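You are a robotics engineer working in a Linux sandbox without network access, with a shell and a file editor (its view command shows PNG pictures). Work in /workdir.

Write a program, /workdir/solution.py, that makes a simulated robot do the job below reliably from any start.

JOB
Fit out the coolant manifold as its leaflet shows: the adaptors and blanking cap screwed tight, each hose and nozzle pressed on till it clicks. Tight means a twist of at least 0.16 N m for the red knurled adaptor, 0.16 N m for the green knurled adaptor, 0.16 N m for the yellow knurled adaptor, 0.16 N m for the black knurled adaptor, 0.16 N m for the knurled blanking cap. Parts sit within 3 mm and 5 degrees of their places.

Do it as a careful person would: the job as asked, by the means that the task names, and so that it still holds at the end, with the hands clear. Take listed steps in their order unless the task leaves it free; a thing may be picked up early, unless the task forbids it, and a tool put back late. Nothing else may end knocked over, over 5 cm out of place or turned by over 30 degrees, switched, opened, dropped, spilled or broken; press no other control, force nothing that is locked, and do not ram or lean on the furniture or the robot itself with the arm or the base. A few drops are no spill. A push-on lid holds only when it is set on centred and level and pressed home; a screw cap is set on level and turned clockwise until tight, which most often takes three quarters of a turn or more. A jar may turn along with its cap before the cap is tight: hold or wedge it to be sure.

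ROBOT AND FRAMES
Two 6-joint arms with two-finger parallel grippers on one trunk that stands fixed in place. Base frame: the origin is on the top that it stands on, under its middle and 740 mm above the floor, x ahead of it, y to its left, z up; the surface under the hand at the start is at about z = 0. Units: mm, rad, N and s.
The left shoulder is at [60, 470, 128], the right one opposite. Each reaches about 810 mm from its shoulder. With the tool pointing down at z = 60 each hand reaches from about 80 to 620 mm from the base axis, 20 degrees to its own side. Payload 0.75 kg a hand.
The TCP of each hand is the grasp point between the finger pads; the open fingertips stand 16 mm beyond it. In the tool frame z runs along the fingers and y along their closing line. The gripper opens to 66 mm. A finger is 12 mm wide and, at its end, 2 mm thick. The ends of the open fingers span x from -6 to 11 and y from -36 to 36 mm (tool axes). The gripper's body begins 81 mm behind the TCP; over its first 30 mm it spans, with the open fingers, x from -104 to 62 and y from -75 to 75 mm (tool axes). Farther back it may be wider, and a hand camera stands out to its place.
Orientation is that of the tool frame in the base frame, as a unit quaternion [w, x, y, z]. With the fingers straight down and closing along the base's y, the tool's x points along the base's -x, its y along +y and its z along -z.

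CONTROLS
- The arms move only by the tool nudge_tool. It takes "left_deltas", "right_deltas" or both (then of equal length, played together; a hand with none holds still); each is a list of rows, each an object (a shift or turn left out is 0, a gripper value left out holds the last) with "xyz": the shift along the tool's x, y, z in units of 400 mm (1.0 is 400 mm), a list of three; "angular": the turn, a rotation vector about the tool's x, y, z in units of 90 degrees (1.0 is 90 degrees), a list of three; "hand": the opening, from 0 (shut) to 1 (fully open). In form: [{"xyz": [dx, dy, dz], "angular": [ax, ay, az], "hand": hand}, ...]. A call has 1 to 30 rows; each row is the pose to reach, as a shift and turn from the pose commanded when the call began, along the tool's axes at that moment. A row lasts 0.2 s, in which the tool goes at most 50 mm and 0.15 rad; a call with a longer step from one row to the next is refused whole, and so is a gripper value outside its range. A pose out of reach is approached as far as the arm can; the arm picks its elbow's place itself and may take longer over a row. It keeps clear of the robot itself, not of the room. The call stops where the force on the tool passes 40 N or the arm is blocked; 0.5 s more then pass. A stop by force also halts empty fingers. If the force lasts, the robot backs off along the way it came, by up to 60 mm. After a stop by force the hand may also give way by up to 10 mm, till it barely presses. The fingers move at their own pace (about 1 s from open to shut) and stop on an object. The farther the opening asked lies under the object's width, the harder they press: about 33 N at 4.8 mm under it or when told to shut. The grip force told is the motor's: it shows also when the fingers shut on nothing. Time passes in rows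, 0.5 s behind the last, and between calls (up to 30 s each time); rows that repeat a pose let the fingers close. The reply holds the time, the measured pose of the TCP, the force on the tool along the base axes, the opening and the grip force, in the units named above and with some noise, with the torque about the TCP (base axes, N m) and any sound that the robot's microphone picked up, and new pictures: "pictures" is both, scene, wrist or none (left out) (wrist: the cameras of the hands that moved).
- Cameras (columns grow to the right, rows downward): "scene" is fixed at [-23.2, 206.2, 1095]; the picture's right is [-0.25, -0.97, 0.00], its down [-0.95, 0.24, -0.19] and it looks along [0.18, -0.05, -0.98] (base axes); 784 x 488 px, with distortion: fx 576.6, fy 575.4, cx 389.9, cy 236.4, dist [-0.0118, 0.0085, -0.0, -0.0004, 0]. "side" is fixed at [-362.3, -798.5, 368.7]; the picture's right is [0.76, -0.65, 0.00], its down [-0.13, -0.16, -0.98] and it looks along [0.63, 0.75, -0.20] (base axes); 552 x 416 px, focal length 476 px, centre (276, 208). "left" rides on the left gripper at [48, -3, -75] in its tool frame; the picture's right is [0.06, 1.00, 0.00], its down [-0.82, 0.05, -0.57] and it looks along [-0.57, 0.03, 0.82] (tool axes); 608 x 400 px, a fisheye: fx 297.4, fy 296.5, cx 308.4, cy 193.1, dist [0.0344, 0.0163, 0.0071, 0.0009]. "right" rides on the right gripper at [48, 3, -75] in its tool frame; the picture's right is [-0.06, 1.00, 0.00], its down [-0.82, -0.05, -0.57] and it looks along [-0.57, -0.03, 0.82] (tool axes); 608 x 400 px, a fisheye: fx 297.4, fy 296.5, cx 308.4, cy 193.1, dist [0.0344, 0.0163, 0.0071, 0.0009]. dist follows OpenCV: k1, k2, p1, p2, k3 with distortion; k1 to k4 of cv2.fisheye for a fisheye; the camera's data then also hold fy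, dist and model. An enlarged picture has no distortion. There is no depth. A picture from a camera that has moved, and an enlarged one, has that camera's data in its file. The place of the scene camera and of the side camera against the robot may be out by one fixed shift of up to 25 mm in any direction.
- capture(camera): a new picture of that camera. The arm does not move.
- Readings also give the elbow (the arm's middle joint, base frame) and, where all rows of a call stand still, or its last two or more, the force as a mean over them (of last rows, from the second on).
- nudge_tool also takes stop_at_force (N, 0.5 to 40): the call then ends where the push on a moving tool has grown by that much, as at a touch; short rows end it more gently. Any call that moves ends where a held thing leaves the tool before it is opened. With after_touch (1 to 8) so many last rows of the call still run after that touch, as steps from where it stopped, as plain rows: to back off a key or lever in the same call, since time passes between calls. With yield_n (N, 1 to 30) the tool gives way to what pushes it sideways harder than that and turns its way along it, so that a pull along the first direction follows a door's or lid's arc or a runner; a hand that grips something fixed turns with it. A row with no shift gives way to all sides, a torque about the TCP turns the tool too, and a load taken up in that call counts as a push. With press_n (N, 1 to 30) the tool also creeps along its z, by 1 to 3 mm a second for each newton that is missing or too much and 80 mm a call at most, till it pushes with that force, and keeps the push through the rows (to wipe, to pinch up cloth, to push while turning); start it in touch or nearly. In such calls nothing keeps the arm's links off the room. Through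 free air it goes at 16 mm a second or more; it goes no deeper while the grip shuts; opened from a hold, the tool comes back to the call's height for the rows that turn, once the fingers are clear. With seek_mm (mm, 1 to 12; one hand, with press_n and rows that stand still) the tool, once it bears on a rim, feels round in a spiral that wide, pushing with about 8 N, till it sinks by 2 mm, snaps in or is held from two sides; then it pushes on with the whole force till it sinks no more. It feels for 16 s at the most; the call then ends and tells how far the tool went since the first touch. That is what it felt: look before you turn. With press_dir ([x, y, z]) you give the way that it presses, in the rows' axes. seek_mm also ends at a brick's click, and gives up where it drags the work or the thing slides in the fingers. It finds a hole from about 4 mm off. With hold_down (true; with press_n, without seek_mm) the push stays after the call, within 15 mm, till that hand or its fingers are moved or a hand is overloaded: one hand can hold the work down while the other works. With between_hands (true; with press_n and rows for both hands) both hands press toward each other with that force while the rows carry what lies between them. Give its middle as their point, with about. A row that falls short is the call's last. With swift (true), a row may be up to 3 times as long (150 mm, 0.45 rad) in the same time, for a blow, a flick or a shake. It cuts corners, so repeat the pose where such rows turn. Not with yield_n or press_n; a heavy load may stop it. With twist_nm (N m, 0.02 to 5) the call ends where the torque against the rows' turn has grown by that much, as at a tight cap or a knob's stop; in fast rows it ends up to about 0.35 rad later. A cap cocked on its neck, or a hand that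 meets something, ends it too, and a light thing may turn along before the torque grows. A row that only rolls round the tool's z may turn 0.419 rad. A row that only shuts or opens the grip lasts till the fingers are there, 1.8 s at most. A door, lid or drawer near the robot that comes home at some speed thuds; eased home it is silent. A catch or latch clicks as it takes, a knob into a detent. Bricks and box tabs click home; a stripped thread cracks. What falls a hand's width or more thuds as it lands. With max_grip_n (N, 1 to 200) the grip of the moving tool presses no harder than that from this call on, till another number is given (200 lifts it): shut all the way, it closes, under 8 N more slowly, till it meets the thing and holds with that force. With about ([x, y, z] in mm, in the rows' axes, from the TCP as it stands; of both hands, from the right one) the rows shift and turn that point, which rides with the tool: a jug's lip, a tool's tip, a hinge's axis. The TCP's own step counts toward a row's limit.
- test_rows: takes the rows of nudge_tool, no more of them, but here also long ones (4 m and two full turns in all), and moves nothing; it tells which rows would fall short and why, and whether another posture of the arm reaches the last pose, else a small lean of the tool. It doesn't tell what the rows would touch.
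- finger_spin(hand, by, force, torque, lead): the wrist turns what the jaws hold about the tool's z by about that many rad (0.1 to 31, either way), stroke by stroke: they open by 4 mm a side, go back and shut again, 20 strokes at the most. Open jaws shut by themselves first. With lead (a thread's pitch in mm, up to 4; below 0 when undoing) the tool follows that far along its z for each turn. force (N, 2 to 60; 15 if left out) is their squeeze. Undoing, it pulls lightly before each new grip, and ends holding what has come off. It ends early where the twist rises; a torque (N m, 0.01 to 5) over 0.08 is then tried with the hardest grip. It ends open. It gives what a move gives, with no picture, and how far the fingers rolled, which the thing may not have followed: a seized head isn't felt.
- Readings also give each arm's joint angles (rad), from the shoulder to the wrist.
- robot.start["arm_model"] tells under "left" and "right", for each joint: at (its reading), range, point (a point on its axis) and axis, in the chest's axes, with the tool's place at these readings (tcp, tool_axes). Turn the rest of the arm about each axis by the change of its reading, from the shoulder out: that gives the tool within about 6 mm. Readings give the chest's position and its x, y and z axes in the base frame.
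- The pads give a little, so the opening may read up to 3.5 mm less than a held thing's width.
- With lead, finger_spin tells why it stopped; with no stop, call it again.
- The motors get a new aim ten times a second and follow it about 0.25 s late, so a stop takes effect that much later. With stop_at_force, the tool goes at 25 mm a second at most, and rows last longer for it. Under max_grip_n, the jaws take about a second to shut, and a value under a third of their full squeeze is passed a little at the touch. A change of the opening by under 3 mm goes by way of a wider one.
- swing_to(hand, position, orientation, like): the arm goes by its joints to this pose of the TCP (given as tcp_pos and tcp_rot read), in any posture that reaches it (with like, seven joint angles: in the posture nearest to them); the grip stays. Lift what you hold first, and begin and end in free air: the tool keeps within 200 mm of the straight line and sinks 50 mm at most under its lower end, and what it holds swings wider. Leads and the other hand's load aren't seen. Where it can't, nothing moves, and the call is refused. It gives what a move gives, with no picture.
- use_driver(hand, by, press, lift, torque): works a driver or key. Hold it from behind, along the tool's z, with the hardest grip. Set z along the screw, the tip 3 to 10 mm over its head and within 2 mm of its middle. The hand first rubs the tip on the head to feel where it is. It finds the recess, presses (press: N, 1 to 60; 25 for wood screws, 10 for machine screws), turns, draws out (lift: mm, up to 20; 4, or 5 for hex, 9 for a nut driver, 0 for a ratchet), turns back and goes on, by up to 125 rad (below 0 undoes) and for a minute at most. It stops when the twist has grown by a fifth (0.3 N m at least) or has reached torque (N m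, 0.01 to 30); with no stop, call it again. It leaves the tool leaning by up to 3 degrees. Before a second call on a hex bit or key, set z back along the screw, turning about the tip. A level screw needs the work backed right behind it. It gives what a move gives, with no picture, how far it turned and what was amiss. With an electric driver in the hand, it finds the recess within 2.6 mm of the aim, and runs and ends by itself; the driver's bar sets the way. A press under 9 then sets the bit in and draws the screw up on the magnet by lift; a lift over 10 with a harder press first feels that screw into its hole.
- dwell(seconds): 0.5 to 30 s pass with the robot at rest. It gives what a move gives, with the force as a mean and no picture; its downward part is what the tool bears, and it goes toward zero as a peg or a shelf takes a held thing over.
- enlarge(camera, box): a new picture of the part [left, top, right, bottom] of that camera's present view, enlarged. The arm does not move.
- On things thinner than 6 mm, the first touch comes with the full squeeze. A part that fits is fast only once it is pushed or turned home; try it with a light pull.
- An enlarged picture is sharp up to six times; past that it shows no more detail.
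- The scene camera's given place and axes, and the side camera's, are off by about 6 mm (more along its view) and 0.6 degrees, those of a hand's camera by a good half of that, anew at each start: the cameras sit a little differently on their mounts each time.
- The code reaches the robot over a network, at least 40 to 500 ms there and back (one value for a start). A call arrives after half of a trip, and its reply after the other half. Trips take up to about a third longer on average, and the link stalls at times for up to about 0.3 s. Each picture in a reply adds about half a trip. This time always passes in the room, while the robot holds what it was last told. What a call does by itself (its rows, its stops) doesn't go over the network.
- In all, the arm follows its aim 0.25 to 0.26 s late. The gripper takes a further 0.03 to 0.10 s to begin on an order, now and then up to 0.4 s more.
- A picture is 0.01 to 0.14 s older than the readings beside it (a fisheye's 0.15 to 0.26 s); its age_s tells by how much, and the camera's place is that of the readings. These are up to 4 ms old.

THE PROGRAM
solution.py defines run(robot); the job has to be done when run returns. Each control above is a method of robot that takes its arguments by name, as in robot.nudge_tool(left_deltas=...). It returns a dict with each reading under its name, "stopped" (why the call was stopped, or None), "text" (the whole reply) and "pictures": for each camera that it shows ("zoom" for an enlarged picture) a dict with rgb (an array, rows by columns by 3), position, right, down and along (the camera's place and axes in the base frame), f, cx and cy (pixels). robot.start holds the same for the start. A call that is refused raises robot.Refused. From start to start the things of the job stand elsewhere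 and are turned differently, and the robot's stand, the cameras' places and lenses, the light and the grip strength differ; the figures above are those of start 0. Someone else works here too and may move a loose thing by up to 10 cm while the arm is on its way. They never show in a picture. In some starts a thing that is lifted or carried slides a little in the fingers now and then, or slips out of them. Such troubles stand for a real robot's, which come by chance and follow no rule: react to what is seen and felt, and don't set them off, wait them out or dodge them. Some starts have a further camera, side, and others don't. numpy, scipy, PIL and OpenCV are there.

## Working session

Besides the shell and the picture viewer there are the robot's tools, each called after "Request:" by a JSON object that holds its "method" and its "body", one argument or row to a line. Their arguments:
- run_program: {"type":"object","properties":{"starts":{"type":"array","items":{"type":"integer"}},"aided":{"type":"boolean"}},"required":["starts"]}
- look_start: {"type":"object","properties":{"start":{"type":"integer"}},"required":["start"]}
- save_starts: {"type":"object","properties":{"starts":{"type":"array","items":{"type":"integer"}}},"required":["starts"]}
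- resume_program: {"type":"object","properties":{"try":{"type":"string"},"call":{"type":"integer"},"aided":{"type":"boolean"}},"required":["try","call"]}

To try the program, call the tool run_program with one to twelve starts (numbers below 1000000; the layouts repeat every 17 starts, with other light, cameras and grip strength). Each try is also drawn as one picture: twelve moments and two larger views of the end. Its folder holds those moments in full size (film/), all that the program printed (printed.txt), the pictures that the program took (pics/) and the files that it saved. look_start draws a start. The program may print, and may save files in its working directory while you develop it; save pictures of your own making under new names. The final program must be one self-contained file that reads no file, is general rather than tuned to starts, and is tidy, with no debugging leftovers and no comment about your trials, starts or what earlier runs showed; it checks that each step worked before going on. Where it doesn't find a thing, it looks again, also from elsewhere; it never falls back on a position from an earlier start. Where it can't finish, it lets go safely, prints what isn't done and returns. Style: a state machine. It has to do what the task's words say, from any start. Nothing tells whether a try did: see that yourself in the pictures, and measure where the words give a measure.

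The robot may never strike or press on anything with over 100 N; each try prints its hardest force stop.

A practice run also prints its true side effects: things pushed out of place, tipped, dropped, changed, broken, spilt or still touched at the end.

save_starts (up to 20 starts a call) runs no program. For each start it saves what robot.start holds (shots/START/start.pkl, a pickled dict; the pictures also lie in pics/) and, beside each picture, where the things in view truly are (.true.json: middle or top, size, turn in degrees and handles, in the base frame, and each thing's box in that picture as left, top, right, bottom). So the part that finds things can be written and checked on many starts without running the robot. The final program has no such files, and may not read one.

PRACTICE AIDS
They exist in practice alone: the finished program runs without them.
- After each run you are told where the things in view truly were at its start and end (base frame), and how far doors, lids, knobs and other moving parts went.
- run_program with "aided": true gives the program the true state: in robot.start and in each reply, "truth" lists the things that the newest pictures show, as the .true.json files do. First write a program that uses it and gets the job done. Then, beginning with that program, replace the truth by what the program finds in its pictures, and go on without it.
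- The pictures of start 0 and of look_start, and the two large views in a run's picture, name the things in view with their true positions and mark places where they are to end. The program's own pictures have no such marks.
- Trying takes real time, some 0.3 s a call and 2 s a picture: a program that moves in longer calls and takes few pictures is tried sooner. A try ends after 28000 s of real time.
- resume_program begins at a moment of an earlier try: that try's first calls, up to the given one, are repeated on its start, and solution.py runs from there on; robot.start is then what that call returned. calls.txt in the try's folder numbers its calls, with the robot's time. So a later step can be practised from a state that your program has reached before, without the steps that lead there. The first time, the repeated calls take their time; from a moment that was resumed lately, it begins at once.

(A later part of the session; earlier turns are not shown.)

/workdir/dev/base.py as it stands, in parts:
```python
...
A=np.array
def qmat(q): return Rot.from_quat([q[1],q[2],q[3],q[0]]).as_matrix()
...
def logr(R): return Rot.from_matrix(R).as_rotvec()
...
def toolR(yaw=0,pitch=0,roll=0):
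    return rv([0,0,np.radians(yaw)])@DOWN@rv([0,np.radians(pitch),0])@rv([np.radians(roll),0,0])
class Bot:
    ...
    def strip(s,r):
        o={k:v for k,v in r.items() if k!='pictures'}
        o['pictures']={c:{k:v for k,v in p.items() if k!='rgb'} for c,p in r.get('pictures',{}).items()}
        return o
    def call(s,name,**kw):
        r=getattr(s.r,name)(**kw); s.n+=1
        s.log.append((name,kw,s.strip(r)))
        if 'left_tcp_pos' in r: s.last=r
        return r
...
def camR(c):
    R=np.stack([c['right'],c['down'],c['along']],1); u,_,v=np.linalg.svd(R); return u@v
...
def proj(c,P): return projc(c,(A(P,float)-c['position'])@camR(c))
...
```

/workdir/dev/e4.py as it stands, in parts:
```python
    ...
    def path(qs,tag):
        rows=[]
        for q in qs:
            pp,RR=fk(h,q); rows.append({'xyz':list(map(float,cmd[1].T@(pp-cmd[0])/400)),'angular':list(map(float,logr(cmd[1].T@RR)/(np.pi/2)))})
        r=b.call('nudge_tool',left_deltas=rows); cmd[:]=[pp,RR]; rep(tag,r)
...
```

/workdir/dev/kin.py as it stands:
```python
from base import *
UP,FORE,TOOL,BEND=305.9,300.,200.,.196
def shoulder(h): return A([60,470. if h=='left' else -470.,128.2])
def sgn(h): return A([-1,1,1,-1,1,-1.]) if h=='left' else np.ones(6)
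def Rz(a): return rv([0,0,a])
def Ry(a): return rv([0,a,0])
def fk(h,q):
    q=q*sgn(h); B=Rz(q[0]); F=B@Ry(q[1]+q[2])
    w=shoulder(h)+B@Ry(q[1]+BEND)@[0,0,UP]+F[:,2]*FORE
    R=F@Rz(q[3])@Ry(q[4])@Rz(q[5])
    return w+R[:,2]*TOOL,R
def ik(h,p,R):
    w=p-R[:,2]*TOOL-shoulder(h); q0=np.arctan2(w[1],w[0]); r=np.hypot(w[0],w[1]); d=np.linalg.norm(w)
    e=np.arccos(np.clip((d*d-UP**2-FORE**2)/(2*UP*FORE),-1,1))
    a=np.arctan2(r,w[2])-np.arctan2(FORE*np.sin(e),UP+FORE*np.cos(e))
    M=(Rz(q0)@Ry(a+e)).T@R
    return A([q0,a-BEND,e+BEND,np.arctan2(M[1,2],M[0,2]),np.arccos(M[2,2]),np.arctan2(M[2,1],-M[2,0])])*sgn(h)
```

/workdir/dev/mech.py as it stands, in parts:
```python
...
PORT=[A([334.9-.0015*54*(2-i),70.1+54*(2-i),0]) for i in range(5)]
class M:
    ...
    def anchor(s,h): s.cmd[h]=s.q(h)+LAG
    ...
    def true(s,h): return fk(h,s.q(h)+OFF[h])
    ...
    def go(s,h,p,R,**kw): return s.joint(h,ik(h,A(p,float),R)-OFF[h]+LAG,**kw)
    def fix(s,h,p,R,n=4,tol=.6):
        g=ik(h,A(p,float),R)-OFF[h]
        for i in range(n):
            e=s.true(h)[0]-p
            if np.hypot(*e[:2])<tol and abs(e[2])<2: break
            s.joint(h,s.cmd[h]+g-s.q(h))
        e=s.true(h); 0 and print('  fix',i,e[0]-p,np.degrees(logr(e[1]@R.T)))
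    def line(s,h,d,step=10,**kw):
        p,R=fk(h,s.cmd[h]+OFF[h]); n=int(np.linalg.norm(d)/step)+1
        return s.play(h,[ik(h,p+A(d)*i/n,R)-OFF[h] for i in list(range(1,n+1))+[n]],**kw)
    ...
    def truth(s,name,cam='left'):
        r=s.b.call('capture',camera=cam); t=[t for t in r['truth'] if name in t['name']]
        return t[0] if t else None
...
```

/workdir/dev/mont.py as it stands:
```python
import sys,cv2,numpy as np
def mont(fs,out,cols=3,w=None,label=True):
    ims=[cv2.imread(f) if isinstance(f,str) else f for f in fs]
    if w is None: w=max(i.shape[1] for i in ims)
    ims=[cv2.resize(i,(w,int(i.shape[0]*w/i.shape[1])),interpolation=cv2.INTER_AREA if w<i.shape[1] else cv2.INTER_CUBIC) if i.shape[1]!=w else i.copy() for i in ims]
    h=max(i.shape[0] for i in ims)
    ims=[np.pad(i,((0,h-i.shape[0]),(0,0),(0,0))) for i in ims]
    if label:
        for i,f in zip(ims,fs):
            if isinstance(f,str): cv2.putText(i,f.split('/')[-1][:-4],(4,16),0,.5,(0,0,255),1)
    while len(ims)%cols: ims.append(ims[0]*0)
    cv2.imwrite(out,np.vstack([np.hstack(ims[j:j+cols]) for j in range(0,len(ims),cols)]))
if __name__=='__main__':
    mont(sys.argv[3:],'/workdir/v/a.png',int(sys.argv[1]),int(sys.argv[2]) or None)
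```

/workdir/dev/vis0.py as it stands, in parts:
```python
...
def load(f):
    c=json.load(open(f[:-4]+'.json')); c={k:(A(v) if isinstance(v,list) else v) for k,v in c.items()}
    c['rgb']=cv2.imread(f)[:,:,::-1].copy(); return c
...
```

Request:
{"method": "resume_program", "body": {
  "try": "runs/015_start5",
  "call": 17,
  "aided": true
}}

```text
start 5: the program ran to its end; ended at 97 s after 32 calls; force stops 0; side effects: ch yellow adaptor is still touched; picture: runs/018_start5/film.png
truly, at the start (base frame, mm): red knurled adaptor middle [180.0, -31.0, 16.0], turned 19.0 degrees; longest hose middle [369.0, -126.0, 60.0], turned -87.0 degrees; cone nozzle middle [481.0, -232.0, 18.0], turned -171.0 degrees; green knurled adaptor middle [270.0, 383.0, 16.0], turned -107.0 degrees; medium hose middle [450.0, 9.0, 30.0], turned 29.0 degrees; needle nozzle middle [292.0, 103.0, 25.0], turned -14.0 degrees; yellow knurled adaptor middle [465.0, 133.0, 16.0], turned -59.0 degrees; short hose middle [237.0, 144.0, 22.0], turned 83.0 degrees; flare nozzle middle [414.0, 89.0, 18.0], turned 130.0 degrees; black knurled adaptor middle [225.0, 188.0, 16.0], turned -36.0 degrees; long hose middle [227.0, 55.0, 39.0], turned -53.0 degrees; stub nozzle middle [214.0, -249.0, 11.0], turned 14.0 degrees; knurled blanking cap middle [173.0, 207.0, 9.0], turned 150.0 degrees; brass bush middle [375.0, -415.0, 26.0], turned -90.0 degrees; wheel arbor middle [455.0, -335.0, 104.0], turned -90.0 degrees; knurled nut middle [455.0, -415.0, 20.0], turned -90.0 degrees
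truly, at the end (base frame, mm): red knurled adaptor middle [180.0, -31.0, 16.0], turned 19.0 degrees; longest hose middle [369.0, -126.0, 60.0], turned -87.0 degrees; cone nozzle middle [481.0, -232.0, 18.0], turned -171.0 degrees; green knurled adaptor middle [270.0, 383.0, 16.0], turned -107.0 degrees; medium hose middle [450.0, 9.0, 30.0], turned 29.0 degrees; needle nozzle middle [292.0, 103.0, 25.0], turned -14.0 degrees; yellow knurled adaptor middle [335.0, 16.0, 58.0], turned -59.0 degrees; short hose middle [237.0, 144.0, 22.0], turned 83.0 degrees; flare nozzle middle [414.0, 89.0, 18.0], turned 130.0 degrees; black knurled adaptor middle [225.0, 188.0, 16.0], turned -36.0 degrees; long hose middle [227.0, 55.0, 39.0], turned -53.0 degrees; stub nozzle middle [214.0, -249.0, 11.0], turned 14.0 degrees; knurled blanking cap middle [173.0, 207.0, 9.0], turned 150.0 degrees; brass bush middle [375.0, -415.0, 26.0], turned -90.0 degrees; hose board middle [280.0, -160.0, 10.0], turned -87.0 degrees; wheel arbor middle [455.0, -335.0, 104.0], turned -90.0 degrees
[2] roll -2.59 t=33 tcp [335.8  15.5  69.6] tilt [ 0.6 -1.2] F [1.2, -0.3, 10.0] T [0.22, 0.19, 0.05] op 25.0 33.2 None  ([335.0, 16.0, 61.0], 0, 90.0)
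[4] back t=39 tcp [337.2  14.8  67.3] tilt [ 0.9 -1.3] F [-3.5, 4.4, 0.8] T [-0.16, -0.01, 0.05] op 36.0 0.0 None  None
[7] roll -2.58 t=45 tcp [336.8  14.8  65.5] tilt [ 0.8 -1.4] F [-2.9, 4.4, 4.5] T [0.05, 0.16, 0.02] op 24.8 32.9 None  ([335.0, 16.0, 60.0], 0, 156.0)
[9] back t=51 tcp [337.3  15.3  60.6] tilt [ 0.9 -1.1] F [-2.1, 0.2, 1.2] T [0.14, 0.1, 0.02] op 35.9 0.1 None  None
[12] roll -2.59 t=56 tcp [336.4  15.   58.9] tilt [ 0.6 -1.2] F [-2.3, 1.7, 6.9] T [0.13, 0.17, 0.03] op 24.1 32.8 None  ([335.0, 16.0, 59.0], 0, -137.0)
[14] back t=62 tcp [338.   14.5  55.6] tilt [ 1.  -1.2] F [1.2, -1.3, 1.6] T [0.09, 0.09, 0.02] op 36.0 0.0 None  None
[17] roll -2.36 t=67 tcp [337.9  14.6  54.1] tilt [ 0.8 -1.3] F [2.6, -3.0, -0.4] T [0.05, -0.01, -0.16] op 24.1 32.4 stopped in row 15 (left hand): the torque grew by the amount asked; the commanded pose is now the measured one stopped in row 15 (left hand): the torque grew by the amount asked; the commanded pose is now the measured one ([335.0, 16.0, 58.0], 0, -59.0)
[20] shut 1.00 t=74 tcp [337.1  15.   54.5] tilt [ 0.6 -1.2] F [-1.2, 2.2, -0.8] T [-0.17, -0.12, 0.03] op 24.7 33.0 None  None
[22] roll 0.84 t=76 tcp [336.8  15.1  54.3] tilt [ 0.6 -1.3] F [-3.5, 5.9, 1.1] T [-0.18, -0.13, -0.09] op 24.1 33.0 stopped in row 5 (left hand): the torque grew by the amount asked; the commanded pose is now the measured one stopped in row 5 (left hand): the torque grew by the amount asked; the commanded pose is now the measured one ([335.0, 16.0, 58.0], 0, -59.0)
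[25] shut 1.00 t=81 tcp [336.4  15.   54.3] tilt [ 0.6 -1.2] F [2.7, -6.1, 5.0] T [0.39, 0.24, 0.02] op 24.7 32.3 None  None
[27] roll 0.81 t=84 tcp [336.6  14.9  54.5] tilt [ 0.5 -1.4] F [-4.4, 6.3, -0.1] T [-0.2, -0.17, -0.04] op 24.1 33.5 stopped in row 6 (left hand): the torque grew by the amount asked; the commanded pose is now the measured one stopped in row 6 (left hand): the torque grew by the amount asked; the commanded pose is now the measured one ([335.0, 16.0, 58.0], 0, -59.0)
[30] shut 1.00 t=88 tcp [336.8  14.9  54.6] tilt [ 0.5 -1.3] F [-0.2, 0.8, 0.2] T [-0.05, 0.12, 0.02] op 24.7 32.7 None  None
[32] roll 0.08 t=96 tcp [334.   18.7  53.6] tilt [-0.1 -0.5] F [-7.1, 10.3, 1.5] T [-0.18, 0.03, 0.62] op 24.0 33.1 None  ([335.0, 16.0, 58.0], 0, -59.0)
```

```bash
cd /workdir
cat > solution.py <<'E'
import sys; sys.path.insert(0,'/workdir/dev')
from mech import *
def run(robot):
    m=M(robot); h='left'; N='short'
    for d,tl in (((2,0),0),((0,3),0),((-3,0),0),((0,-4),0),((5,0),0),((0,0),6),((0,0),-10)):
        R=toolR(0,tl)
        t=m.truth(N); p,Rt=m.true(h); off=Rt.T@(A(t['centre'])-p)
        g=PORT[1]+[*d,99]-R@off
        m.go(h,g+[0,0,25],R); m.go(h,g,R,step=8); m.fix(h,g,R,n=3); t0=m.truth(N)
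        r=m.b.call('nudge_tool',left_deltas=[{}]*20,press_n=3); t=m.truth(N); f=r['left_force']
        r=m.b.call('nudge_tool',left_deltas=[{}]*12,press_n=8); t1=m.truth(N)
        print(d,tl,t0['centre'],t0['tilt'],'->',t['centre'],t['tilt'],f,'->',t1['centre'],t1['tilt'],r['stopped'])
        m.anchor(h); m.line(h,[0,0,35],8)
E
```

```text
(no output)
```

Request:
{"method": "resume_program", "body": {
  "try": "runs/012_start5",
  "call": 38,
  "aided": true
}}

```text
start 5: the program ran to its end; ended at 340 s after 82 calls; force stops 0; side effects: ch yellow hose is still touched; picture: runs/019_start5/film.png
truly, at the start (base frame, mm): red knurled adaptor middle [180.0, -31.0, 16.0], turned 19.0 degrees; longest hose middle [369.0, -126.0, 60.0], turned -87.0 degrees; cone nozzle middle [481.0, -232.0, 18.0], turned -171.0 degrees; green knurled adaptor middle [270.0, 383.0, 16.0], turned -107.0 degrees; medium hose middle [450.0, 9.0, 30.0], turned 29.0 degrees; needle nozzle middle [292.0, 103.0, 25.0], turned -14.0 degrees; yellow knurled adaptor middle [465.0, 133.0, 16.0], turned -59.0 degrees; short hose middle [237.0, 144.0, 22.0], turned 83.0 degrees; flare nozzle middle [414.0, 89.0, 18.0], turned 130.0 degrees; black knurled adaptor middle [225.0, 188.0, 16.0], turned -36.0 degrees; long hose middle [227.0, 55.0, 39.0], turned -53.0 degrees; stub nozzle middle [214.0, -249.0, 11.0], turned 14.0 degrees; knurled blanking cap middle [173.0, 207.0, 9.0], turned 150.0 degrees; brass bush middle [375.0, -415.0, 26.0], turned -90.0 degrees; wheel arbor middle [455.0, -335.0, 104.0], turned -90.0 degrees; knurled nut middle [455.0, -415.0, 20.0], turned -90.0 degrees
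truly, at the end (base frame, mm): red knurled adaptor middle [180.0, -31.0, 16.0], turned 19.0 degrees; longest hose middle [369.0, -126.0, 60.0], turned -87.0 degrees; cone nozzle middle [481.0, -232.0, 18.0], turned -171.0 degrees; green knurled adaptor middle [335.0, 124.0, 58.0], turned -107.0 degrees; medium hose middle [450.0, 9.0, 30.0], turned 29.0 degrees; needle nozzle middle [292.0, 103.0, 25.0], turned -14.0 degrees; yellow knurled adaptor middle [465.0, 133.0, 16.0], turned -59.0 degrees; short hose middle [337.0, 124.0, 111.0], turned 76.0 degrees; flare nozzle middle [414.0, 89.0, 18.0], turned 130.0 degrees; black knurled adaptor middle [225.0, 188.0, 16.0], turned -36.0 degrees; long hose middle [227.0, 55.0, 39.0], turned -53.0 degrees; stub nozzle middle [214.0, -249.0, 11.0], turned 14.0 degrees; knurled blanking cap middle [173.0, 207.0, 9.0], turned 150.0 degrees; brass bush middle [375.0, -415.0, 26.0], turned -90.0 degrees; wheel arbor middle [455.0, -335.0, 104.0], turned -90.0 degrees; fittings board middle [350.0, 295.0, 9.0], turned -90.0 degrees
(2, 0) 0 [336.0, 124.0, 97.0] 0 -> [335.0, 124.0, 86.0] 0 [-0.3, 0.8, 4.4] -> [335.0, 124.0, 86.0] 0 None
(0, 3) 0 [334.0, 128.0, 95.0] 1 -> [335.0, 125.0, 86.0] 1 [-0.7, -0.2, 4.9] -> [335.0, 124.0, 86.0] 1 None
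(-3, 0) 0 [330.0, 124.0, 96.0] 1 -> [332.0, 121.0, 95.0] 1 [1.0, -1.4, 6.4] -> [333.0, 121.0, 95.0] 1 None
(0, -4) 0 [334.0, 121.0, 97.0] 0 -> [336.0, 119.0, 95.0] 0 [0.6, -0.9, 3.7] -> [336.0, 118.0, 95.0] 0 None
(5, 0) 0 [339.0, 126.0, 96.0] 2 -> [342.0, 123.0, 94.0] 3 [-0.7, -0.3, 5.7] -> [345.0, 123.0, 93.0] 11 None
(0, 0) 6 [332.0, 124.0, 97.0] 17 -> [332.0, 123.0, 97.0] 17 [0.0, 0.4, 4.9] -> [332.0, 122.0, 96.0] 14 None
(0, 0) -10 [334.0, 125.0, 97.0] 2 -> [336.0, 122.0, 94.0] 2 [-1.5, 1.8, 5.3] -> [336.0, 122.0, 93.0] 2 None
```

```bash
cd /workdir
cat > dev/build.sh <<'E'
#!/bin/sh
# joins src/*.py into dev/sol.py ; with "final" also into solution.py
cd /workdir; python3 - <<'P'
import glob
open('dev/sol.py','w').write('\n\n\n'.join(open(f).read().strip('\n') for f in sorted(glob.glob('src/*.py')))+'\n')
P
[ "$1" = final ] && cp dev/sol.py solution.py; true
E
chmod +x dev/build.sh
cat > /tmp/t.py <<'E'
import sys; sys.path.insert(0,'/workdir/dev')
from vis0 import *
def top(rec,s=1.):
    ys,xs=np.mgrid[0:int(680*s),0:int(1060*s)]; P=np.stack([660-ys/s,480-xs/s,0*xs],-1)
    out=None
    for k,c,_ in rec:
        if k in('scene','tile'):
            u=proj(c,P).astype(np.float32); im=cv2.remap(c['rgb'],u[...,0],u[...,1],cv2.INTER_LINEAR)
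            ok=(u>=0).all(-1)&(u<=[783,487]).all(-1)
            if out is None: out=im
            else: out[ok]=im[ok]
    return out[:,:,::-1]
ims=[top(pickle.load(open(glob.glob(f'runs/00[89]_start{s}')[0]+'/rec.pkl','rb'))[1],.75) for s in map(int,sys.argv[1:])]
mont(ims,'v/a.png',2)
E
python3 /tmp/t.py 17 18 24 25 28 31
```

```text
(no output)
```

View /workdir/v/a.png

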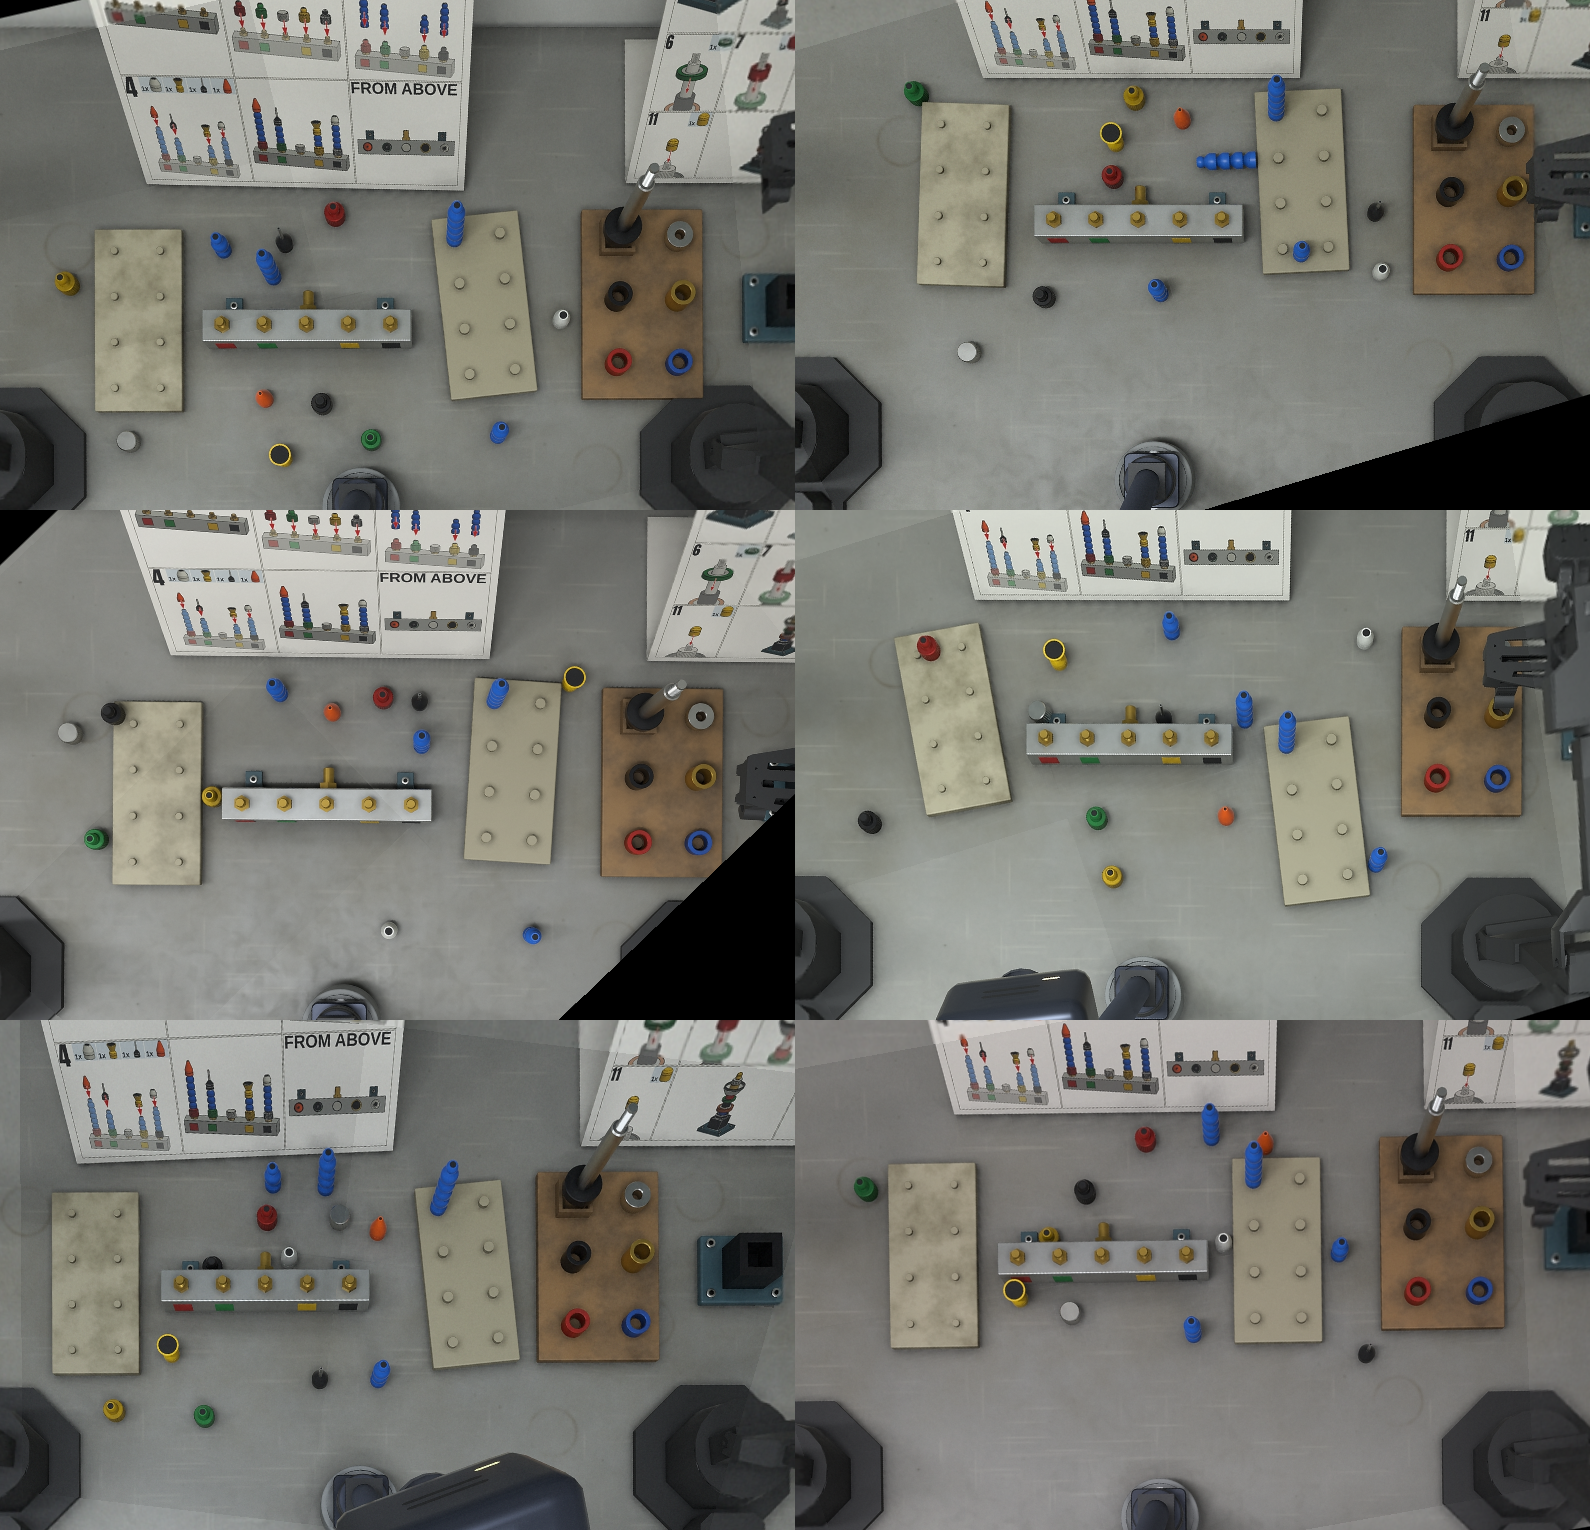

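```bash
cd /workdir; cat > /tmp/t2.py <<'E'
import sys; sys.path.insert(0,'/workdir/dev')
from vis0 import *
H=np.zeros((2,36)); C=[[[] for _ in range(36)] for _ in range(2)]
for s in range(17,34,2):
    st,rec=pickle.load(open(glob.glob(f'runs/00[89]_start{s}')[0]+'/rec.pkl','rb'))
    med={}
    he=[]
    for k,c,r in rec:
        im=c['rgb'].astype(np.float32)/255; g=im.mean(2); m=(g>.25)&(g<.75)&(np.ptp(im,axis=2)<.06)
        w=np.median(im[m],0); med.setdefault(k,[]).append(w*255)
        if k=='left':
            Rt=qmat(r['left_tcp_rot']); he.append(np.r_[Rt.T@(A(c['position'])-r['left_tcp_pos']),np.degrees(logr(Rt.T@camR(c)))])
    print(s,{k:(np.mean(v,0).round().astype(int).tolist(),int(np.std(np.mean(v,1)))) for k,v in med.items()},np.std(he,0))
print(np.mean(he,0))
st,rec=pickle.load(open('runs/008_start24/rec.pkl','rb'))
mont([c['rgb'][:,:,::-1] for k,c,r in rec if k in('left','right')],'v/a.png',3,520)
E
python3 /tmp/t2.py
```

```text
17 {'scene': ([123, 126, 120], 0), 'tile': ([115, 117, 112], 7), 'left': ([123, 121, 115], 5), 'right': ([130, 128, 120], 8)} [0.49 0.28 0.18 0.04 0.05 0.03]
19 {'scene': ([135, 135, 131], 0), 'tile': ([130, 129, 124], 6), 'left': ([137, 142, 138], 6), 'right': ([132, 134, 133], 7)} [0.19 0.4  0.09 0.07 0.05 0.05]
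21 {'scene': ([146, 152, 142], 0), 'tile': ([134, 139, 128], 9), 'left': ([148, 146, 136], 7), 'right': ([134, 131, 121], 8)} [0.18 0.16 0.12 0.11 0.07 0.04]
23 {'scene': ([146, 149, 152], 0), 'tile': ([129, 134, 137], 10), 'left': ([147, 152, 156], 6), 'right': ([141, 147, 151], 4)} [0.32 0.3  0.22 0.04 0.04 0.06]
25 {'scene': ([139, 144, 137], 0), 'tile': ([138, 141, 134], 10), 'left': ([130, 127, 118], 7), 'right': ([137, 139, 130], 6)} [0.33 0.4  0.13 0.05 0.06 0.03]
27 {'scene': ([129, 131, 126], 0), 'tile': ([124, 124, 119], 5), 'left': ([130, 131, 127], 6), 'right': ([126, 122, 117], 5)} [0.34 0.49 0.12 0.09 0.02 0.05]
29 {'scene': ([142, 136, 129], 0), 'tile': ([134, 129, 122], 11), 'left': ([131, 130, 124], 6), 'right': ([145, 146, 139], 10)} [0.41 0.19 0.18 0.06 0.08 0.03]
31 {'scene': ([132, 130, 128], 0), 'tile': ([123, 121, 118], 7), 'left': ([142, 138, 135], 5), 'right': ([149, 146, 142], 11)} [0.45 0.28 0.2  0.09 0.02 0.04]
33 {'scene': ([125, 121, 114], 0), 'tile': ([122, 117, 108], 10), 'left': ([132, 132, 124], 4), 'right': ([94, 91, 82], 6)} [0.36 0.29 0.23 0.09 0.05 0.03]
[ 48.05  -2.99 -74.94 -28.01 -26.47  83.63]
```

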